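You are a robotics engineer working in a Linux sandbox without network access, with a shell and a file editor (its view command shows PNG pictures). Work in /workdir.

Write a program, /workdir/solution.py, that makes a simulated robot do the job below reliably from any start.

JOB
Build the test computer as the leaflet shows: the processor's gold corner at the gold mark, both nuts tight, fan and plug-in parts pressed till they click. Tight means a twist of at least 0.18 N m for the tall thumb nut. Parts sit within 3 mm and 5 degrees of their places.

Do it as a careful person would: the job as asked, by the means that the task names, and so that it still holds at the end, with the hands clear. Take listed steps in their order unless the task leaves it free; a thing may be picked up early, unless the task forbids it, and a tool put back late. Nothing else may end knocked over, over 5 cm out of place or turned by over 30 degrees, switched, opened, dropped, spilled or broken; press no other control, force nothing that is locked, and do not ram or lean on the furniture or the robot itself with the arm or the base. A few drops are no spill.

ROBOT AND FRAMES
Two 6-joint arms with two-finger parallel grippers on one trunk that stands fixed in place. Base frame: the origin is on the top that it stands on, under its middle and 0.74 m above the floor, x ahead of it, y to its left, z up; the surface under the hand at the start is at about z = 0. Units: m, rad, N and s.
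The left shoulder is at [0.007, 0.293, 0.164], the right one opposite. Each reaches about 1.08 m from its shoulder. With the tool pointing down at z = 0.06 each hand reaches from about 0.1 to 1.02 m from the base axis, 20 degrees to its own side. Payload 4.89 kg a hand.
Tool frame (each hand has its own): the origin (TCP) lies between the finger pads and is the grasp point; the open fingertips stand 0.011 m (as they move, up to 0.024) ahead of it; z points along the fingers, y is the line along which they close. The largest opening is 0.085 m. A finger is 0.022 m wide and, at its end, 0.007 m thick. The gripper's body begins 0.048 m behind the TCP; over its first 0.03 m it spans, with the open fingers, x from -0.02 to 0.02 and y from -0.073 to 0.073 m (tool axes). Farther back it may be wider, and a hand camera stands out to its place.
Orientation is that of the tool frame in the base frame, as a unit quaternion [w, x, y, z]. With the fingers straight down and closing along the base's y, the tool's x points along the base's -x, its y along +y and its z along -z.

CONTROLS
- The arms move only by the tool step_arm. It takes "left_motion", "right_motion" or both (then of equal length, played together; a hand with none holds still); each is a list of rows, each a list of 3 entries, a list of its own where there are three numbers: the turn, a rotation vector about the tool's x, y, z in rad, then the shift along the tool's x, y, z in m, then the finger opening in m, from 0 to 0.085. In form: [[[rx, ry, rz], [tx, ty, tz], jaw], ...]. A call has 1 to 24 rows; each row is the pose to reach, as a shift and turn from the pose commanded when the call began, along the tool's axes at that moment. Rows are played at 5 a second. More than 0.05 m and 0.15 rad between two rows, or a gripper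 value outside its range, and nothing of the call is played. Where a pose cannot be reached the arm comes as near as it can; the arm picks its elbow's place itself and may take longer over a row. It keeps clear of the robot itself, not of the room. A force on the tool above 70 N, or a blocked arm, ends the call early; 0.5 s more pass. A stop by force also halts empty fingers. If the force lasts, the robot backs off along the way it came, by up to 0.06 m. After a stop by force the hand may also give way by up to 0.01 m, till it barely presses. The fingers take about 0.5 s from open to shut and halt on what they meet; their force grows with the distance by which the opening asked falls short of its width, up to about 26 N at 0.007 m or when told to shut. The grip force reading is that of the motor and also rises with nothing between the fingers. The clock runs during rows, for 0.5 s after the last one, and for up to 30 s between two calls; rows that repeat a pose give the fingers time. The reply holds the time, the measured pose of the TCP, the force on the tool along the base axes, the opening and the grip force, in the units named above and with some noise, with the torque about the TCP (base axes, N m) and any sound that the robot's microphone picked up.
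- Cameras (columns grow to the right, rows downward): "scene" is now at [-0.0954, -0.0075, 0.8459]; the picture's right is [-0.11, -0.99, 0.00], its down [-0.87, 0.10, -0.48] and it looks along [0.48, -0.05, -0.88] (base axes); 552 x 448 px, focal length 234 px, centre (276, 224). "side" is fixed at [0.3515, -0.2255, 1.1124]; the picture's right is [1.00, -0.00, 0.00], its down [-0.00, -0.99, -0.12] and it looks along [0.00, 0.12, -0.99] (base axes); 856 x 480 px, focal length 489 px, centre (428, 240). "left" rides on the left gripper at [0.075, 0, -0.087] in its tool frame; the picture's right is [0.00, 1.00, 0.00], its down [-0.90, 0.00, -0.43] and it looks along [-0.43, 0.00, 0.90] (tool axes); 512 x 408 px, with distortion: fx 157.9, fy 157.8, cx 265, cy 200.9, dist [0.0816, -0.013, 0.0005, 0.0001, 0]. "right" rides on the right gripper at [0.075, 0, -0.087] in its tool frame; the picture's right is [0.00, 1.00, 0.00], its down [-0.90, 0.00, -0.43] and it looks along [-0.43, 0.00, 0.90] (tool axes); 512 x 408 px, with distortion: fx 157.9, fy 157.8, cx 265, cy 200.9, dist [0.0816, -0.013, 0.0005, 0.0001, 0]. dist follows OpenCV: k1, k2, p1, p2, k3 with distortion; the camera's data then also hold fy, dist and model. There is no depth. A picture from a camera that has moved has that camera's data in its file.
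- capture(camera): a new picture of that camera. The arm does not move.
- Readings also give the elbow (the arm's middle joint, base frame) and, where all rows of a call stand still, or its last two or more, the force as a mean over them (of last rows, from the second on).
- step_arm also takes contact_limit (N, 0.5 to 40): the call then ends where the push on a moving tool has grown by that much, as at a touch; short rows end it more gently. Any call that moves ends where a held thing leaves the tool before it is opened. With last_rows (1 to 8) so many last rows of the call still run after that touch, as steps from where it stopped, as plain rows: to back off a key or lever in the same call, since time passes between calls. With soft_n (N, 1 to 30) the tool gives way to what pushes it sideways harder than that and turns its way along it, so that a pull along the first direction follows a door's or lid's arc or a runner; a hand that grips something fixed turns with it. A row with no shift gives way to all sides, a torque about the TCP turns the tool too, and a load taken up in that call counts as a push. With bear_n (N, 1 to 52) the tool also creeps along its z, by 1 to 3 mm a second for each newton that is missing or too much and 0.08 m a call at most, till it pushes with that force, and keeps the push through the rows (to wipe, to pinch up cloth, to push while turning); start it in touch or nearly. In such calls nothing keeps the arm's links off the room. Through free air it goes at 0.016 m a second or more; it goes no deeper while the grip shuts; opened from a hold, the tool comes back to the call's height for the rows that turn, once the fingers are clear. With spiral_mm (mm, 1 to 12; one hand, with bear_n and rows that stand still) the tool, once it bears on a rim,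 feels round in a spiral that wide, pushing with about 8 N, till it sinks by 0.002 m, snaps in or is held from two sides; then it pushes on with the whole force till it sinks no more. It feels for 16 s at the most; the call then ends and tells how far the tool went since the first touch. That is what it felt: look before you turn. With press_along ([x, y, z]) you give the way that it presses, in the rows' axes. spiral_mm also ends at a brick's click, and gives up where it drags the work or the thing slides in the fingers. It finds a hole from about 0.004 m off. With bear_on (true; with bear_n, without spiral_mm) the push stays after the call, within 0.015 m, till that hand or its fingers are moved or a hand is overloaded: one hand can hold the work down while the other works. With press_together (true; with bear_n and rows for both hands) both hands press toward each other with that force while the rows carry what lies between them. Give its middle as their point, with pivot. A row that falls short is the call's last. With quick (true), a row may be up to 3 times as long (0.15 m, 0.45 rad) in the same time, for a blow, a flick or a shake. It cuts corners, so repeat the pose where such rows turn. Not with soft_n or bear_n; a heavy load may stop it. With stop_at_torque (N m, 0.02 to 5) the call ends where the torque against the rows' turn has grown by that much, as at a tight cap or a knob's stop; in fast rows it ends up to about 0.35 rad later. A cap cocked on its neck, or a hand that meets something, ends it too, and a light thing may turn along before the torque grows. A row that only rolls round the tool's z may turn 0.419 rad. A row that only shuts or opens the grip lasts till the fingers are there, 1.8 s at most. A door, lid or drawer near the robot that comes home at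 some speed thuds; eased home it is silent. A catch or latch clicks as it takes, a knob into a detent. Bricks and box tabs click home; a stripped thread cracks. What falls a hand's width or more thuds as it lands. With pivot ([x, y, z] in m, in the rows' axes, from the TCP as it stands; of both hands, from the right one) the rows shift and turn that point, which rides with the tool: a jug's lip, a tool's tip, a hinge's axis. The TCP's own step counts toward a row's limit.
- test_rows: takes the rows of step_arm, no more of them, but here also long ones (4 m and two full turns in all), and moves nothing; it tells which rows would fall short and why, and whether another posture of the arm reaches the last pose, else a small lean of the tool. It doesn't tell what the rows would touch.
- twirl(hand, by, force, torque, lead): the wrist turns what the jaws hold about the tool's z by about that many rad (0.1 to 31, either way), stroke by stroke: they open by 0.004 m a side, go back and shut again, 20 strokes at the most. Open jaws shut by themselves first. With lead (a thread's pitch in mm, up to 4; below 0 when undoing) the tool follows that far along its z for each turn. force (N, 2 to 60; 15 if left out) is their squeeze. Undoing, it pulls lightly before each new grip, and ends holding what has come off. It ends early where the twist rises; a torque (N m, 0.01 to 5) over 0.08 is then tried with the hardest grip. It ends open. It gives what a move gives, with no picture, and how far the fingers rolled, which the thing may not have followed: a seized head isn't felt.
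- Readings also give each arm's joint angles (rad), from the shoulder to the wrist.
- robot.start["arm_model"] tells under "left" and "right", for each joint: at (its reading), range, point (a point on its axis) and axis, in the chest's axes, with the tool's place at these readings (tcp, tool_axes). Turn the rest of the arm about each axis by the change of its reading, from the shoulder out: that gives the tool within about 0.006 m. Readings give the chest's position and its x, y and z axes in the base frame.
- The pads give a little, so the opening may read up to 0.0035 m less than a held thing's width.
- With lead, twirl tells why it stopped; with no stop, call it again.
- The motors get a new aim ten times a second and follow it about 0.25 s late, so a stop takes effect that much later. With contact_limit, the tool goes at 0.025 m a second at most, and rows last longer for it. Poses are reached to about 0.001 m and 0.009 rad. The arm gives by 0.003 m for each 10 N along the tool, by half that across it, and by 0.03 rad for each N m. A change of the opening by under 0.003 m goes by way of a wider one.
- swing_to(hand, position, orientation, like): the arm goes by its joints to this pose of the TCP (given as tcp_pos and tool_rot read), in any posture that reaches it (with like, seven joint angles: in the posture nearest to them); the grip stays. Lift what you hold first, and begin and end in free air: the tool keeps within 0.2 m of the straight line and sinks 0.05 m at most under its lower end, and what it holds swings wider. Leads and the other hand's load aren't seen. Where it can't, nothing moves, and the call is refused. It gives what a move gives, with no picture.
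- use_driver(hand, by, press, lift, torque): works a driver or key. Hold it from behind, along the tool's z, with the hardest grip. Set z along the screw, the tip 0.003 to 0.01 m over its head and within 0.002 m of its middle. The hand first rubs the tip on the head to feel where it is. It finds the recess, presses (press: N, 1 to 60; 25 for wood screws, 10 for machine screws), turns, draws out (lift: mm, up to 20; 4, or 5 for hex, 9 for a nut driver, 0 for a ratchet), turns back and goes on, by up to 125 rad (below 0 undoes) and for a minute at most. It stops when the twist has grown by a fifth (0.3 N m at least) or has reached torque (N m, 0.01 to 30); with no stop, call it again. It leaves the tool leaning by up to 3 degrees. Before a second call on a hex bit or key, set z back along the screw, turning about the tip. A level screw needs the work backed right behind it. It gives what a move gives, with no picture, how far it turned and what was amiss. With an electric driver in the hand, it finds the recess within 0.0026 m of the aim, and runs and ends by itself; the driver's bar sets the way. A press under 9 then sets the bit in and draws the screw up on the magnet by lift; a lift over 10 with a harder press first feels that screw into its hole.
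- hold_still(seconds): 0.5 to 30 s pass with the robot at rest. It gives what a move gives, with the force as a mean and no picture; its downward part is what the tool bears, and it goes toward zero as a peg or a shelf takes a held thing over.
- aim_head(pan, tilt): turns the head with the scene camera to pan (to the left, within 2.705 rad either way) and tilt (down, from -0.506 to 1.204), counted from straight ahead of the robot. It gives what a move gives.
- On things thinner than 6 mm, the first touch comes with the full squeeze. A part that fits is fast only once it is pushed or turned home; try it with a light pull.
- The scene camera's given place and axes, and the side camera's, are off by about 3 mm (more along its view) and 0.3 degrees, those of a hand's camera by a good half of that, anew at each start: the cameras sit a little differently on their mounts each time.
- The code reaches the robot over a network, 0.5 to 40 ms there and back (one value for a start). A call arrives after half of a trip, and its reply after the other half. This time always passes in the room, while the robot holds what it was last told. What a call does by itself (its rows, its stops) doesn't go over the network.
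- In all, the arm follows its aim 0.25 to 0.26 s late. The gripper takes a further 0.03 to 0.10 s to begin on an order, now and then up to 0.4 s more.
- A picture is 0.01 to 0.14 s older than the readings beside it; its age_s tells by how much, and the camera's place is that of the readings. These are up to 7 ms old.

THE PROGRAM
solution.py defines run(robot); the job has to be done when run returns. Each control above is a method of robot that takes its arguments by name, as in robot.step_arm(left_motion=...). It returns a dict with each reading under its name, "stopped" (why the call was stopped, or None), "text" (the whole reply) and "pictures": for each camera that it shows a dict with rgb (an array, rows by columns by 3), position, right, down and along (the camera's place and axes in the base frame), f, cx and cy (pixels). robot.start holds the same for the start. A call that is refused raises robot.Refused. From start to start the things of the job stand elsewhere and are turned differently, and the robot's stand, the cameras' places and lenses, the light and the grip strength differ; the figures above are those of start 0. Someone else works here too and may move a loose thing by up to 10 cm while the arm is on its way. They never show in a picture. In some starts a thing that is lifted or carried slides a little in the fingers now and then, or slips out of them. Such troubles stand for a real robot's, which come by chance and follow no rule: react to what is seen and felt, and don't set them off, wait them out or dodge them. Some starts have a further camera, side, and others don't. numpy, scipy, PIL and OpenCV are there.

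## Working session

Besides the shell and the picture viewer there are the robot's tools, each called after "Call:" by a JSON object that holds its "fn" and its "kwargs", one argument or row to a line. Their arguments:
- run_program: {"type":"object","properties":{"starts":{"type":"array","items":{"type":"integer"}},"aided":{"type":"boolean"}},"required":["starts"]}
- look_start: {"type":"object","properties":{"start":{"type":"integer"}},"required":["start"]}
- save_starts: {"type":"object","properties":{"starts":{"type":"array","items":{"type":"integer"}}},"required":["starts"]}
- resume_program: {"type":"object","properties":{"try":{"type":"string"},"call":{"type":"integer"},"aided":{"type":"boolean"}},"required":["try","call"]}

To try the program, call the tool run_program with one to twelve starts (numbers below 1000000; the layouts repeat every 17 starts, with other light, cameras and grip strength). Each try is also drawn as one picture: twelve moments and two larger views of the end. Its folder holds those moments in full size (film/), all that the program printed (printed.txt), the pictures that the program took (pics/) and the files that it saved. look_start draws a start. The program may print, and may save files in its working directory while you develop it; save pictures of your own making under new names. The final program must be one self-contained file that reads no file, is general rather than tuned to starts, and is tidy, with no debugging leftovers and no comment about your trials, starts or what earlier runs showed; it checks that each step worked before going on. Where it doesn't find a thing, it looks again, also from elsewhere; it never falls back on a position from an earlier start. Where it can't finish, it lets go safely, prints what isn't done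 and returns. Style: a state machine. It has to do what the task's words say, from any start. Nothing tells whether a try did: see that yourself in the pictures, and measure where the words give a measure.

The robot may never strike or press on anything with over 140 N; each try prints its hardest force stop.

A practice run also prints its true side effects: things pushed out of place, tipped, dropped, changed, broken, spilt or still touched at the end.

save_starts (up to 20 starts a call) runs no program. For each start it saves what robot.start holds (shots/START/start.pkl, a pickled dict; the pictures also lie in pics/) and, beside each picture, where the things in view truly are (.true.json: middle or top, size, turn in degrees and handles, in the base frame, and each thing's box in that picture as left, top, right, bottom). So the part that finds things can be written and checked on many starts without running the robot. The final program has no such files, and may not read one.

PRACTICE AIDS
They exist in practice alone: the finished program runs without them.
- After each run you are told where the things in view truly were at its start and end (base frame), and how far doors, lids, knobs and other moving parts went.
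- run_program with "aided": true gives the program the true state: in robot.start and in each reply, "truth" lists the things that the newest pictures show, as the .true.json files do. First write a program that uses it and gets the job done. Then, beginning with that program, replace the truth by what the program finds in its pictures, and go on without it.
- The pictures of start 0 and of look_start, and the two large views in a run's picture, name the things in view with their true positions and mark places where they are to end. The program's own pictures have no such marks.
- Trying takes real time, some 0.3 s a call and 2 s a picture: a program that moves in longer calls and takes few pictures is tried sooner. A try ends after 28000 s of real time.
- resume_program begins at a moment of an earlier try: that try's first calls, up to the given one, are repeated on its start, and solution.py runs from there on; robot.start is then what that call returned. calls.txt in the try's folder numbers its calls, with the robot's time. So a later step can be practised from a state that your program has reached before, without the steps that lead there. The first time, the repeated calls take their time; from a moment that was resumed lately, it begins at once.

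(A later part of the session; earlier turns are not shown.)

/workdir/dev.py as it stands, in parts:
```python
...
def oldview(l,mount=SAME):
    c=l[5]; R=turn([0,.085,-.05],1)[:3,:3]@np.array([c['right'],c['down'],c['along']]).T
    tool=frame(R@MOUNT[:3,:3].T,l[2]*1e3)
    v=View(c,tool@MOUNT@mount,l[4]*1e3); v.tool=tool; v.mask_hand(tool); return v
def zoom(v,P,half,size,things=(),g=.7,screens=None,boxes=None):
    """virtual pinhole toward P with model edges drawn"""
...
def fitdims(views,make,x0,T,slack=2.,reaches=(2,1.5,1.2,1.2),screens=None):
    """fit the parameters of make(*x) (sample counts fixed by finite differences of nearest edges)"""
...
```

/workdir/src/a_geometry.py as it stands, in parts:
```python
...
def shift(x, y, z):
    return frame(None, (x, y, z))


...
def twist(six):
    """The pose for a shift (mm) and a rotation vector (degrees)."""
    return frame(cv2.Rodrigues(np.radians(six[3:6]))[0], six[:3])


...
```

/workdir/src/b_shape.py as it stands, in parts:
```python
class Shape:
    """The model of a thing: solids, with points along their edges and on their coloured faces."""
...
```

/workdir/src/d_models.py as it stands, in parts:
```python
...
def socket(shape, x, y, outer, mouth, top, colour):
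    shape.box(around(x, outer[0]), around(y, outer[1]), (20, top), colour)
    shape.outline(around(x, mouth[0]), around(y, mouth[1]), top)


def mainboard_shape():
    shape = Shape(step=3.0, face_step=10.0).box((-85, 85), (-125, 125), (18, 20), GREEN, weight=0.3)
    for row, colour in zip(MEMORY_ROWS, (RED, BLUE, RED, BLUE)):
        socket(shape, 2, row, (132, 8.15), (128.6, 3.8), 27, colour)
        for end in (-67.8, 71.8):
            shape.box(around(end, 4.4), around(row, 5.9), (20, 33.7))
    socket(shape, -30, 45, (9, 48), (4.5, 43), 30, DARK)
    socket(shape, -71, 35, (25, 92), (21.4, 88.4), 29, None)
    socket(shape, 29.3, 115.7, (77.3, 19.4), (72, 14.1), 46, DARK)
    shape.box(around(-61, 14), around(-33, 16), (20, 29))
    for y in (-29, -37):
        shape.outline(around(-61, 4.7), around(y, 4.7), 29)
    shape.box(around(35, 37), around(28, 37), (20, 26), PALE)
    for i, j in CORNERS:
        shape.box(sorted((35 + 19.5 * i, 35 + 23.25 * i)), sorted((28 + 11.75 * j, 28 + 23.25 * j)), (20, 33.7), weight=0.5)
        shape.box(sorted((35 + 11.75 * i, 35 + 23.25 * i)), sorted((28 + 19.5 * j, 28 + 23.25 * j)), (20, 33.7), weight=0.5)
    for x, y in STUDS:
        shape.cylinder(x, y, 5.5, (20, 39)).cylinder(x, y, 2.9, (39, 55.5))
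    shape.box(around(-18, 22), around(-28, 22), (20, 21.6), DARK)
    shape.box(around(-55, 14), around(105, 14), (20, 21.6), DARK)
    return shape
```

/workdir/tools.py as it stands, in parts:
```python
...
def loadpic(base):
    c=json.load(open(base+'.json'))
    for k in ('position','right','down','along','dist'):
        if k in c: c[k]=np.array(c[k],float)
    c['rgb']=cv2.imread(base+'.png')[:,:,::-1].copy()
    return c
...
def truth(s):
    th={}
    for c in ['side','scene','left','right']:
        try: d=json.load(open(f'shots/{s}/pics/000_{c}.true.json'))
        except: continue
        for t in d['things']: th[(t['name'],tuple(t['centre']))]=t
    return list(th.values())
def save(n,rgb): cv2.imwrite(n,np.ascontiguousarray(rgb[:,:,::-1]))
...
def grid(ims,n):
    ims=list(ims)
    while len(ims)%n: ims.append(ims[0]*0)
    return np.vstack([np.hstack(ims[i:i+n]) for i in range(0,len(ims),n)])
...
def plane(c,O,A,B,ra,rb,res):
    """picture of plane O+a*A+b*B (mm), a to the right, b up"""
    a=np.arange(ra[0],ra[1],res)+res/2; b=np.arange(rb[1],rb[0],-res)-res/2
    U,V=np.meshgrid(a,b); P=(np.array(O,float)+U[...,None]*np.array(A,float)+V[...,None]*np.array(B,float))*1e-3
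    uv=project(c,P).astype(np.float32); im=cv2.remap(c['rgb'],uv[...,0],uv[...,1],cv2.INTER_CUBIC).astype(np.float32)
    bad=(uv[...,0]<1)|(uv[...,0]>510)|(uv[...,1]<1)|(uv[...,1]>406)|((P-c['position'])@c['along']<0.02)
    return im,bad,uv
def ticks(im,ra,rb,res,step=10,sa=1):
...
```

View /workdir/v/a.png

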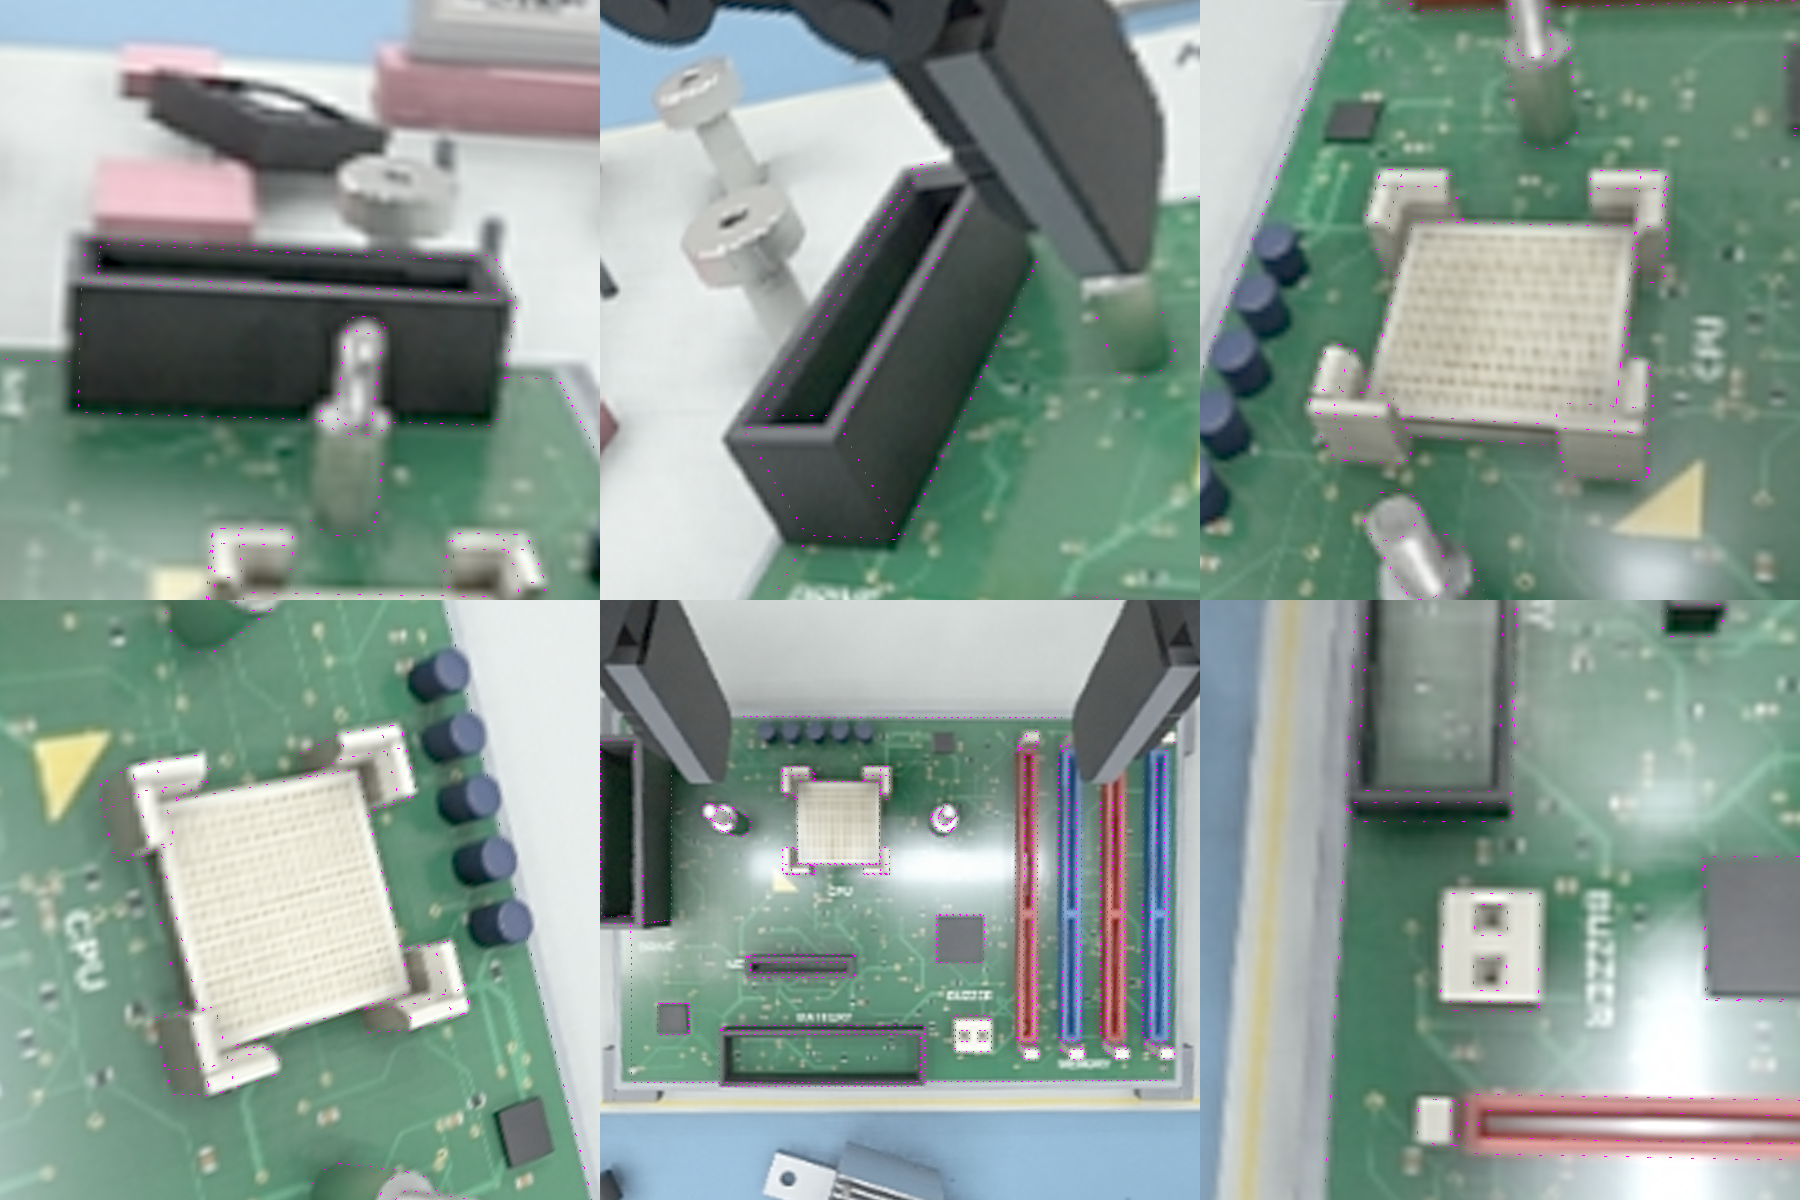

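```bash
cd /workdir; cat > m5.py <<'EOF'
from dev import *
L=pickle.load(open('runs/003_start0/log.pkl','rb'))
M=twist(np.array([1.66,1.56,.1,-.06,.035,.05]))
def VV(*tags,M=M): return [oldview(l,M) for l in L if l[0] in tags]
V=VV('bed','bedobl','bedtop','cpu','nut')
BED=shift(330,-85,0)
def bay(x,y,a,b,z,a2,b2):
    s=Shape(); socket(s,x,y,(a,b),(a2,b2),z,None); return s
R=[]
for z in (46,48,50):
  for y in (112,113,114,115):
    x,e=fitdims(V,bay,(30,y,78,20,z,72,14),BED,3,(3,2,1.5,1.2)); R.append((e,x))
for e,x in sorted(R,key=lambda r:r[0])[:4]: print(e,x)
S=bay(*min(R,key=lambda r:r[0])[1])
ims=[zoom(V[k],(360,30,40),50,600,[(S,BED)],g=.5) for k in (18,17,19,20,21,22)]
save('v/a.png',grid(ims,3))
EOF
python m5.py
```

```text
0.3 [ 29.26 115.74  77.19  19.4   45.99  72.42  14.12]
0.3 [ 29.27 115.74  77.19  19.4   45.98  72.15  14.08]
0.45 [ 29.25 115.06  77.04  18.47  46.59  72.06  13.07]
0.55 [ 29.34 112.48  77.39  19.62  45.95  72.27  12.9 ]
```

View /workdir/v/a.png

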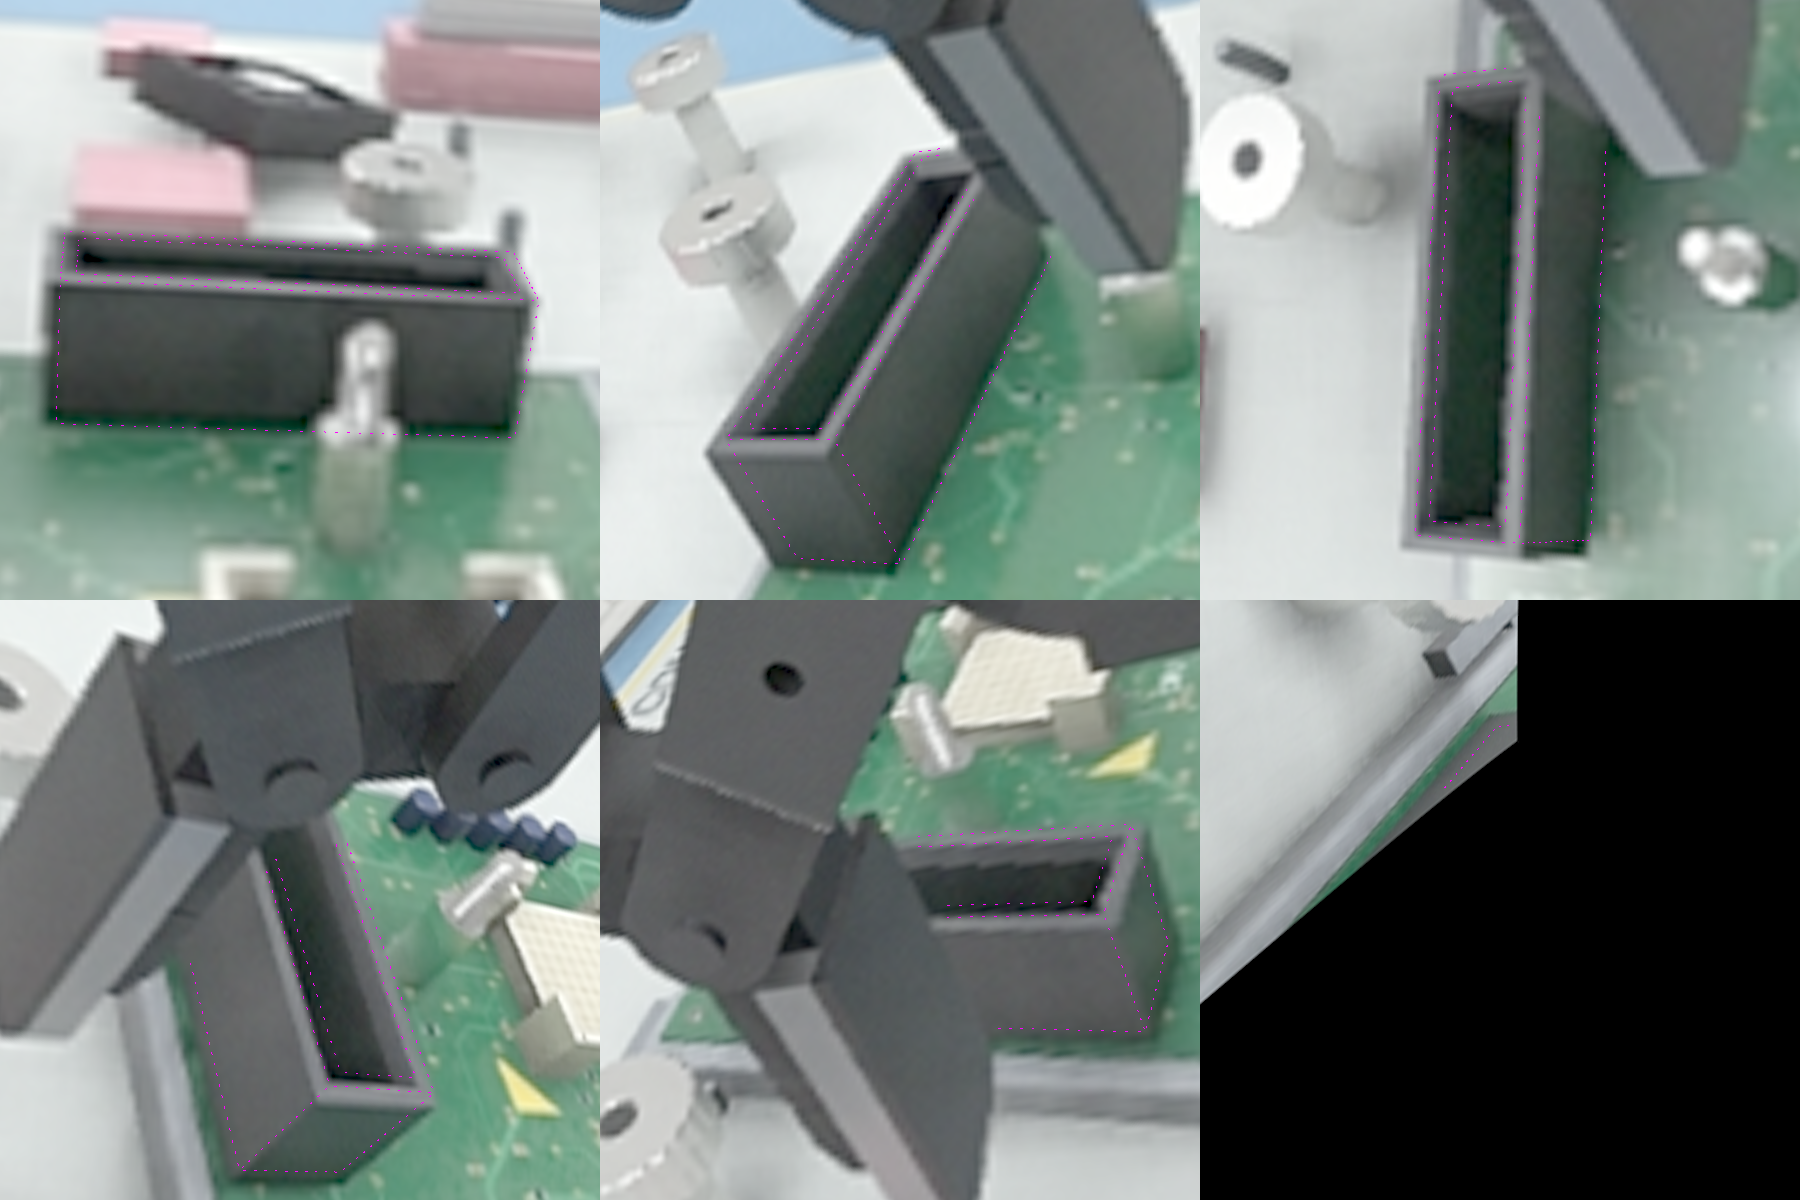

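```bash
cd /workdir; sed -i 's/for z in (46,48,50):/for z in (46,):/; s/for y in (112,113,114,115):/for y in (115.7,116):/; s/(30,y,78,20,z,72,14)/(27,y,77.5,19.4,z,72,14)/' m5.py; python m5.py
python - <<'EOF'
from tools import *
for s in range(17):
    T=truth(s); k=[t for t in T if 'kitting' in t['name']][0]['centre']
    print(s,'kit',k[:2],' | '.join('%s %d,%d,%d y%d t%d'%(t['name'].split()[-1][:4],t['centre'][0]*1e3,t['centre'][1]*1e3,t['centre'][2]*1e3,t['yaw'],t['tilt']) for t in sorted(T,key=lambda t:t['name']) if t['name'].split()[-1] in('cooler','fan','nut','buzzer','battery','card','leaflet')))
EOF
```

```text
0.28 [ 26.66 115.74  77.35  19.41  45.99  71.86  14.1 ]
0.3 [ 26.66 115.86  77.38  19.53  46.    71.87  14.63]
0 kit [0.375, -0.085] batt 356,-438,19 y-13 t0 | buzz 182,61,8 y117 t91 | fan 367,185,21 y-54 t13 | cool 176,-74,19 y-108 t0 | leaf 650,-57,133 y-91 t0 | card 573,-411,6 y25 t90 | nut 386,81,27 y-56 t0 | nut 467,146,27 y148 t0
1 kit [0.325, -0.035] batt 223,-400,19 y16 t0 | buzz 136,206,8 y77 t91 | fan 344,389,8 y171 t0 | cool 435,123,27 y102 t0 | leaf 612,-27,133 y-94 t0 | card 345,-396,14 y154 t90 | nut 365,155,27 y90 t0 | nut 435,238,27 y44 t0
2 kit [0.275, -0.085] batt 369,-217,19 y96 t0 | buzz 86,-33,9 y40 t91 | fan 189,269,22 y55 t15 | cool 240,140,37 y-90 t0 | leaf 577,-83,133 y-90 t0 | card 387,-394,14 y95 t90 | nut 343,115,27 y103 t0 | nut 315,165,27 y90 t0
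3 kit [0.375, -0.085] batt 503,-268,19 y-127 t0 | buzz 454,331,9 y-174 t91 | fan 374,259,21 y177 t13 | cool 340,140,37 y-90 t0 | leaf 668,-61,133 y-92 t0 | card 457,-379,15 y-143 t94 | nut 476,6,27 y73 t0 | nut 445,159,27 y-76 t0Traceback (most recent call last):
  File "<stdin>", line 3, in <module>
IndexError: list index out of range
```

```bash
cd /workdir; python - <<'EOF'
from tools import *
for s in range(17):
    T=truth(s); k=[t['centre'][:2] for t in T if 'kitting' in t['name']]; c=[t['centre'][:2] for t in T if 'copper' in t['name']]
    print(s,'kit',k or (round(c[0][0]+.11,3),round(c[0][1]-.26,3)),' | '.join('%s %d,%d,%d y%d t%d'%(t['name'].split()[-1][:4],t['centre'][0]*1e3,t['centre'][1]*1e3,t['centre'][2]*1e3,t['yaw'],t['tilt']) for t in sorted(T,key=lambda t:t['name']) if t['name'].split()[-1] in('cooler','fan','nut','buzzer','battery','card','leaflet')))
EOF
python - <<'EOF'
import pickle,numpy as np
for s in range(17):
    d=pickle.load(open(f'/workdir/shots/{s}/start.pkl','rb')); print(s,d['left_tcp_pos'],d['left_tool_rot'],d['right_tcp_pos'],d['right_tool_rot'],d['left_joint angles'][0],d['right_joint angles'][0],d['chest position'],d['arm_model']['left']['point'][0],d['head pan, tilt'])
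EOF
```

```text
0 kit [[0.375, -0.085]] batt 356,-438,19 y-13 t0 | buzz 182,61,8 y117 t91 | fan 367,185,21 y-54 t13 | cool 176,-74,19 y-108 t0 | leaf 650,-57,133 y-91 t0 | card 573,-411,6 y25 t90 | nut 386,81,27 y-56 t0 | nut 467,146,27 y148 t0
1 kit [[0.325, -0.035]] batt 223,-400,19 y16 t0 | buzz 136,206,8 y77 t91 | fan 344,389,8 y171 t0 | cool 435,123,27 y102 t0 | leaf 612,-27,133 y-94 t0 | card 345,-396,14 y154 t90 | nut 365,155,27 y90 t0 | nut 435,238,27 y44 t0
2 kit [[0.275, -0.085]] batt 369,-217,19 y96 t0 | buzz 86,-33,9 y40 t91 | fan 189,269,22 y55 t15 | cool 240,140,37 y-90 t0 | leaf 577,-83,133 y-90 t0 | card 387,-394,14 y95 t90 | nut 343,115,27 y103 t0 | nut 315,165,27 y90 t0
3 kit [[0.375, -0.085]] batt 503,-268,19 y-127 t0 | buzz 454,331,9 y-174 t91 | fan 374,259,21 y177 t13 | cool 340,140,37 y-90 t0 | leaf 668,-61,133 y-92 t0 | card 457,-379,15 y-143 t94 | nut 476,6,27 y73 t0 | nut 445,159,27 y-76 t0
4 kit (0.325, 0.015) batt 485,-327,17 y20 t9 | buzz 451,134,17 y-18 t91 | fan 292,428,8 y87 t0 | cool 464,205,27 y98 t0 | leaf 621,-22,133 y-89 t0 | card 162,-207,7 y-79 t90 | nut 389,188,27 y110 t0 | nut 309,275,27 y110 t0
5 kit [[0.275, -0.035]] batt 468,-322,11 y146 t0 | buzz 187,320,17 y-109 t91 | fan 266,337,20 y162 t23 | cool 362,370,24 y-94 t6 | leaf 549,-37,133 y-88 t0 | card 305,-446,8 y-97 t88 | nut 401,84,27 y164 t0 | nut 436,269,19 y-92 t0
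6 kit [[0.375, -0.085]] batt 191,-292,9 y-75 t90 | buzz 543,330,12 y-96 t180 | fan 336,287,19 y-170 t23 | cool 209,267,29 y159 t11 | leaf 669,-105,133 y-92 t0 | card 495,-83,14 y167 t90 | nut 449,37,27 y-82 t0 | nut 400,184,27 y-180 t0
7 kit [[0.375, -0.085]] batt 544,-239,11 y-91 t0 | buzz 204,278,8 y147 t91 | fan 322,313,13 y135 t9 | cool 165,202,19 y2 t0 | leaf 676,-152,133 y-90 t0 | card 220,-76,12 y-88 t105 | nut 476,75,27 y38 t0 | nut 517,182,27 y-177 t0
8 kit [[0.375, 0.065]] batt 515,-201,19 y-99 t0 | buzz 382,317,17 y-100 t91 | fan 357,472,12 y63 t8 | cool 510,286,27 y94 t0 | leaf 667,45,133 y-92 t0 | card 193,49,7 y-43 t90 | nut 446,233,27 y-27 t0 | nut 441,319,27 y154 t0
9 kit (0.375, -0.085) batt 479,-462,19 y46 t0 | buzz 182,18,9 y43 t91 | fan 366,332,8 y81 t0 | cool 169,169,19 y-80 t0 | leaf 656,-143,133 y-86 t0 | card 362,-480,10 y-115 t89 | nut 483,75,27 y-102 t0 | nut 449,138,27 y11 t0
10 kit [[0.275, 0.015]] batt 290,-397,11 y-145 t0 | buzz 398,152,17 y-36 t91 | fan 275,406,14 y144 t10 | cool 93,-2,19 y-88 t0 | leaf 575,-51,133 y-88 t0 | card 355,-221,28 y-80 t48 | nut 356,199,27 y-37 t0 | nut 383,254,27 y-140 t0
11 kit [[0.325, 0.015]] batt 514,-277,11 y-102 t0 | buzz 376,260,16 y-31 t91 | fan 303,265,24 y0 t22 | cool 286,449,19 y139 t0 | leaf 620,18,133 y-91 t0 | card 135,-122,6 y-82 t90 | nut 434,140,27 y-166 t0 | nut 457,236,27 y-156 t0
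12 kit [[0.325, -0.035]] batt 502,-300,15 y-162 t7 | buzz 269,365,8 y119 t91 | fan 304,255,21 y148 t9 | cool 118,210,19 y-129 t0 | leaf 603,9,133 y-91 t0 | card 415,-62,14 y95 t90 | nut 414,86,27 y-101 t0 | nut 400,230,27 y-80 t0
13 kit [[0.375, -0.085]] batt 498,-174,19 y96 t0 | buzz 552,153,9 y146 t91 | fan 345,341,8 y8 t0 | cool 208,306,24 y-9 t10 | leaf 676,-106,133 y-89 t0 | card 529,-76,7 y78 t90 | nut 367,129,27 y-157 t0 | nut 374,190,27 y-55 t0
14 kit [[0.275, -0.035]] batt 401,-326,20 y78 t14 | buzz 192,328,17 y39 t91 | fan 231,271,22 y-24 t16 | cool 447,285,23 y97 t10 | leaf 574,-14,133 y-92 t0 | card 395,51,14 y-1 t90 | nut 388,113,27 y118 t0 | nut 328,241,27 y5 t0
15 kit [[0.375, 0.015]] batt 490,-255,21 y69 t4 | buzz 448,452,9 y-133 t91 | fan 319,415,13 y-31 t9 | cool 558,297,23 y137 t6 | leaf 651,-4,133 y-90 t0 | card 412,-281,19 y147 t92 | nut 443,250,27 y-121 t0 | nut 354,323,27 y153 t0
16 kit [[0.375, -0.085]] batt 470,-483,16 y117 t8 | buzz 537,105,8 y94 t91 | fan 352,230,24 y-147 t14 | cool 201,309,19 y-108 t0 | leaf 668,-50,133 y-93 t0 | card 457,-372,16 y22 t90 | nut 481,50,27 y162 t0 | nut 379,163,27 y-134 t0
0 [0.6392, 0.0325, 0.2505] [0.0, 0.0, 1.0, 0.0] [0.5888, -0.4449, 0.2733] [0.0, 0.0, 1.0, 0.0] 0.396 -0.304 [0.0002, 0.0001, 0.1642] [0.06, 0.42, 0.0] [-0.115, 1.072]
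1 [0.525, 0.1978, 0.3562] [0.0, 0.0, 1.0, 0.0] [0.5638, -0.2182, 0.3402] [0.0, 0.0, 1.0, 0.0] 0.183 0.131 [-0.0001, 0.0001, 0.164] [0.06, 0.42, 0.0] [-0.068, 1.112]
2 [0.5531, 0.0933, 0.2676] [0.0, 0.0, 1.0, -0.001] [0.5132, -0.2821, 0.2676] [0.0, 0.0, 1.0, 0.0] 0.356 0.009 [-0.0001, -0.0, 0.164] [0.06, 0.42, 0.0] [-0.215, 1.154]
3 [0.5358, 0.1664, 0.3248] [0.0, 0.0, 1.0, 0.0] [0.5281, -0.1891, 0.3543] [0.0, 0.0, 1.0, 0.001] 0.239 0.197 [-0.0002, -0.0, 0.1641] [0.06, 0.42, 0.0] [-0.079, 1.045]
4 [0.5755, 0.2851, 0.3201] [0.0, 0.0, 1.0, 0.0] [0.5878, -0.2166, 0.325] [0.0, 0.0, 1.0, 0.0] 0.002 0.129 [-0.0001, -0.0, 0.1641] [0.06, 0.42, 0.0] [0.113, 1.08]
5 [0.5576, 0.3535, 0.2553] [0.0, 0.0, 1.0, 0.0] [0.584, -0.1435, 0.2865] [0.0, 0.0, 1.0, 0.0] -0.138 0.258 [0.0, 0.0001, 0.164] [0.06, 0.42, 0.0] [-0.072, 1.03]
6 [0.5164, 0.2195, 0.3259] [0.0, 0.0, 1.0, 0.0] [0.5171, -0.2178, 0.3275] [0.0, 0.0, 1.0, 0.0] 0.141 0.145 [-0.0, 0.0, 0.1643] [0.06, 0.42, 0.0] [0.023, 1.079]
7 [0.5064, 0.2417, 0.3447] [0.0, 0.0, 1.0, 0.0] [0.5209, -0.2082, 0.3362] [0.0, 0.0, 1.0, 0.0] 0.098 0.164 [-0.0, -0.0001, 0.164] [0.06, 0.42, 0.0] [0.017, 1.101]
8 [0.5106, 0.5174, 0.3135] [0.0, 0.0, 1.0, 0.0] [0.5595, -0.0444, 0.2744] [0.0, 0.0, 1.0, 0.0] -0.508 0.429 [0.0, 0.0, 0.1639] [0.06, 0.42, 0.0] [0.15, 1.087]
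9 [0.6343, 0.1588, 0.2765] [0.0, 0.0, 1.0, 0.0] [0.5915, -0.3534, 0.3075] [0.0, 0.0, 1.0, 0.0] 0.213 -0.127 [0.0002, -0.0, 0.164] [0.06, 0.42, 0.0] [-0.127, 1.1]
10 [0.4887, 0.2756, 0.3398] [0.0, 0.0, 1.0, 0.0] [0.5404, -0.151, 0.2507] [0.0, 0.0, 1.0, 0.0] 0.024 0.265 [0.0, 0.0001, 0.164] [0.06, 0.42, 0.0] [-0.003, 1.182]
11 [0.6336, 0.3295, 0.2489] [0.0, 0.0, 1.0, 0.0] [0.5479, -0.1206, 0.3496] [0.0, 0.0, 1.0, 0.0] -0.077 0.314 [0.0001, -0.0, 0.1639] [0.06, 0.42, 0.0] [0.271, 1.141]
12 [0.5471, 0.3325, 0.2688] [0.0, 0.0, 1.0, 0.0] [0.5325, -0.177, 0.3142] [0.0, 0.0, 1.0, 0.0] -0.096 0.22 [-0.0, 0.0001, 0.164] [0.06, 0.42, 0.0] [-0.14, 1.093]
13 [0.513, 0.2269, 0.3415] [0.0, 0.0, 1.0, 0.0] [0.5095, -0.2348, 0.2599] [0.0, 0.0, 1.0, 0.0] 0.127 0.112 [0.0001, 0.0002, 0.1639] [0.06, 0.42, 0.0] [-0.068, 1.103]
14 [0.5834, 0.2719, 0.3237] [0.0, 0.0, 1.0, 0.0] [0.5453, -0.1316, 0.335] [0.0, 0.0, 1.0, 0.0] 0.026 0.297 [-0.0001, 0.0001, 0.1638] [0.06, 0.42, 0.0] [0.019, 1.114]
15 [0.5677, 0.4718, 0.346] [0.0, 0.0, 1.0, 0.0] [0.5519, -0.1012, 0.318] [0.0, 0.0, 1.0, 0.0] -0.367 0.344 [0.0, 0.0001, 0.1638] [0.06, 0.42, 0.0] [0.227, 0.939]
16 [0.5562, 0.0722, 0.3118] [0.0, 0.0, 1.0, 0.0] [0.5483, -0.4343, 0.3098] [0.0, 0.0, 1.0, 0.0] 0.387 -0.307 [0.0, -0.0001, 0.164] [0.06, 0.42, 0.0] [-0.141, 1.112]
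```

```bash
cd /workdir; sed -i 's/socket(shape, 29.3, 115.7, (77.3, 19.4), (72, 14.1), 46, DARK)/socket(shape, 26.7, 115.8, (77.4, 19.4), (72, 14.1), 46, DARK)/' src/d_models.py
python - <<'EOF'
from tools import *
ims=[]
for s in (0,5,8,11):
    a=loadpic(f'shots/{s}/pics/000_scene')['rgb']; b=loadpic(f'shots/{s}/pics/000_side')['rgb']
    print(s,loadpic(f'shots/{s}/pics/000_side')['position'])
    ims.append(np.hstack([cv2.resize(a,(591,480)),b]))
save('v/a.png',cv2.resize(grid(ims,1),None,fx=.9,fy=.9))
EOF
```

```text
0 [ 0.3515 -0.2255  1.1124]
5 [0.2371 0.2019 1.1048]
8 [ 0.0237 -0.0182  1.0571]
11 [ 0.0758 -0.071   1.0966]
```

View /workdir/v/a.png

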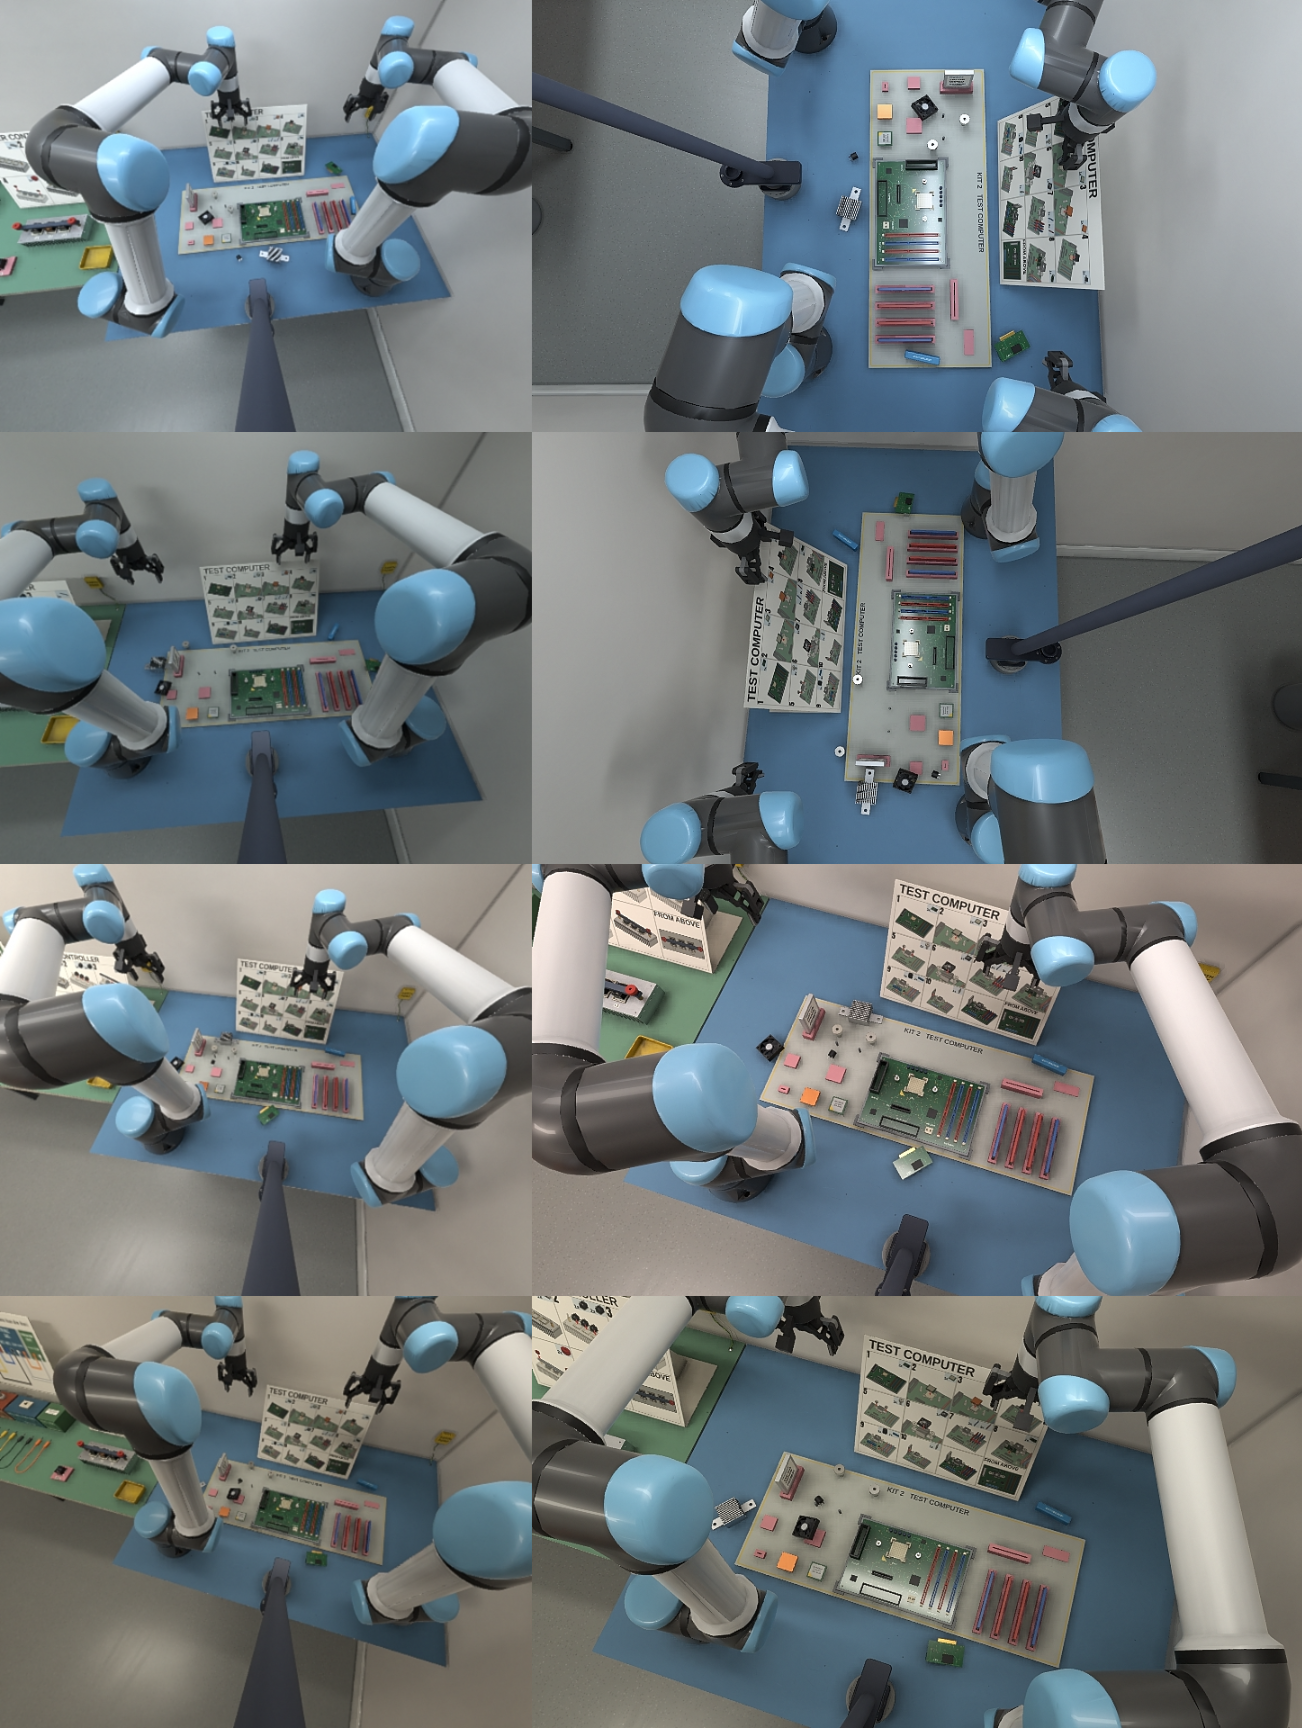

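```bash
cd /workdir; python - <<'EOF'
from tools import *
ims=[]
for s,k in ((0,(375,-85)),(5,(275,-35)),(8,(375,65)),(11,(325,15))):
    c=loadpic(f'shots/{s}/pics/000_side'); 
    im,bad,uv=plane(c,(k[0]-45,k[1],0),(0,-1,0),(1,0,0),(-850,850),(-450,600),2)
    ims.append(ticks(im,(-850,850),(-450,600),2,100,-1))
save('v/a.png',grid(ims,2))
EOF
```

```text
(no output)
```

View /workdir/v/a.png

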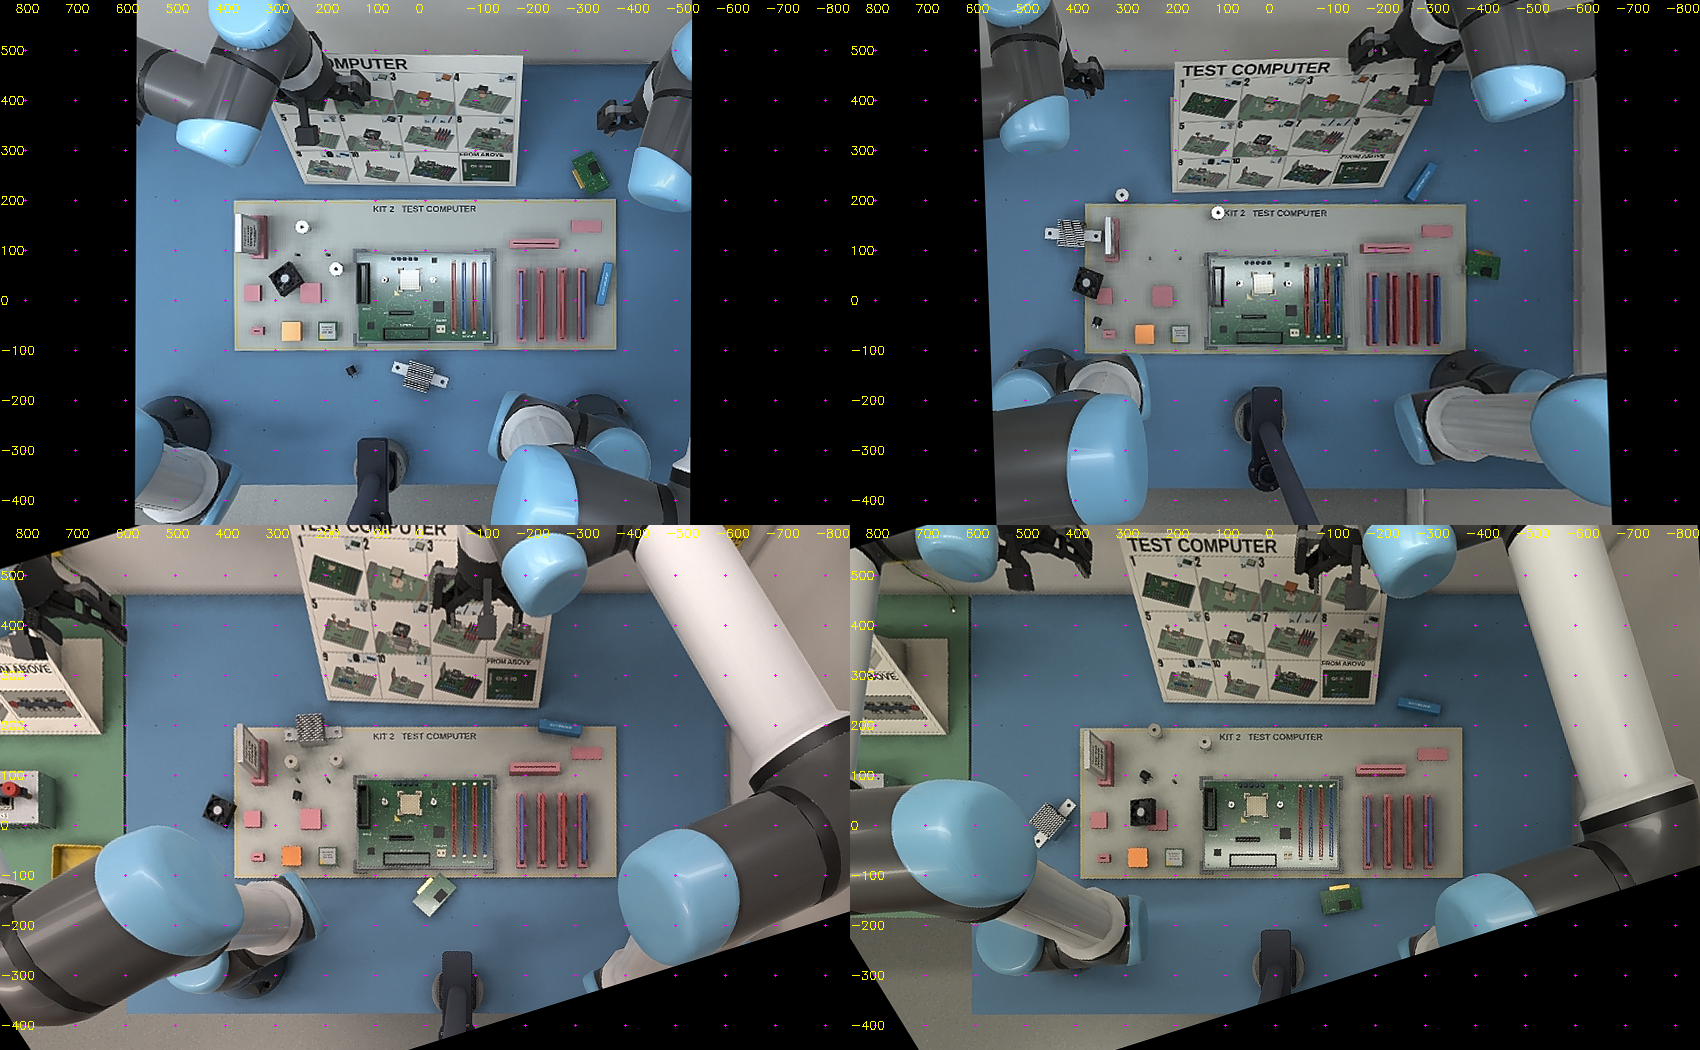

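```bash
cd /workdir; cat > solution.py <<'EOF'
import time,os
def run(robot):
    t=time.time(); print('begin',t%10000,os.getpid(),os.cpu_count(),os.uname()[1])
    for k in range(3):
        robot.hold_still(seconds=10); print(time.time()-t)
    robot.capture(camera='left'); print(time.time()-t)
    print('end',time.time()%10000)
EOF
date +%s; hostname
```

```text
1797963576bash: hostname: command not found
```

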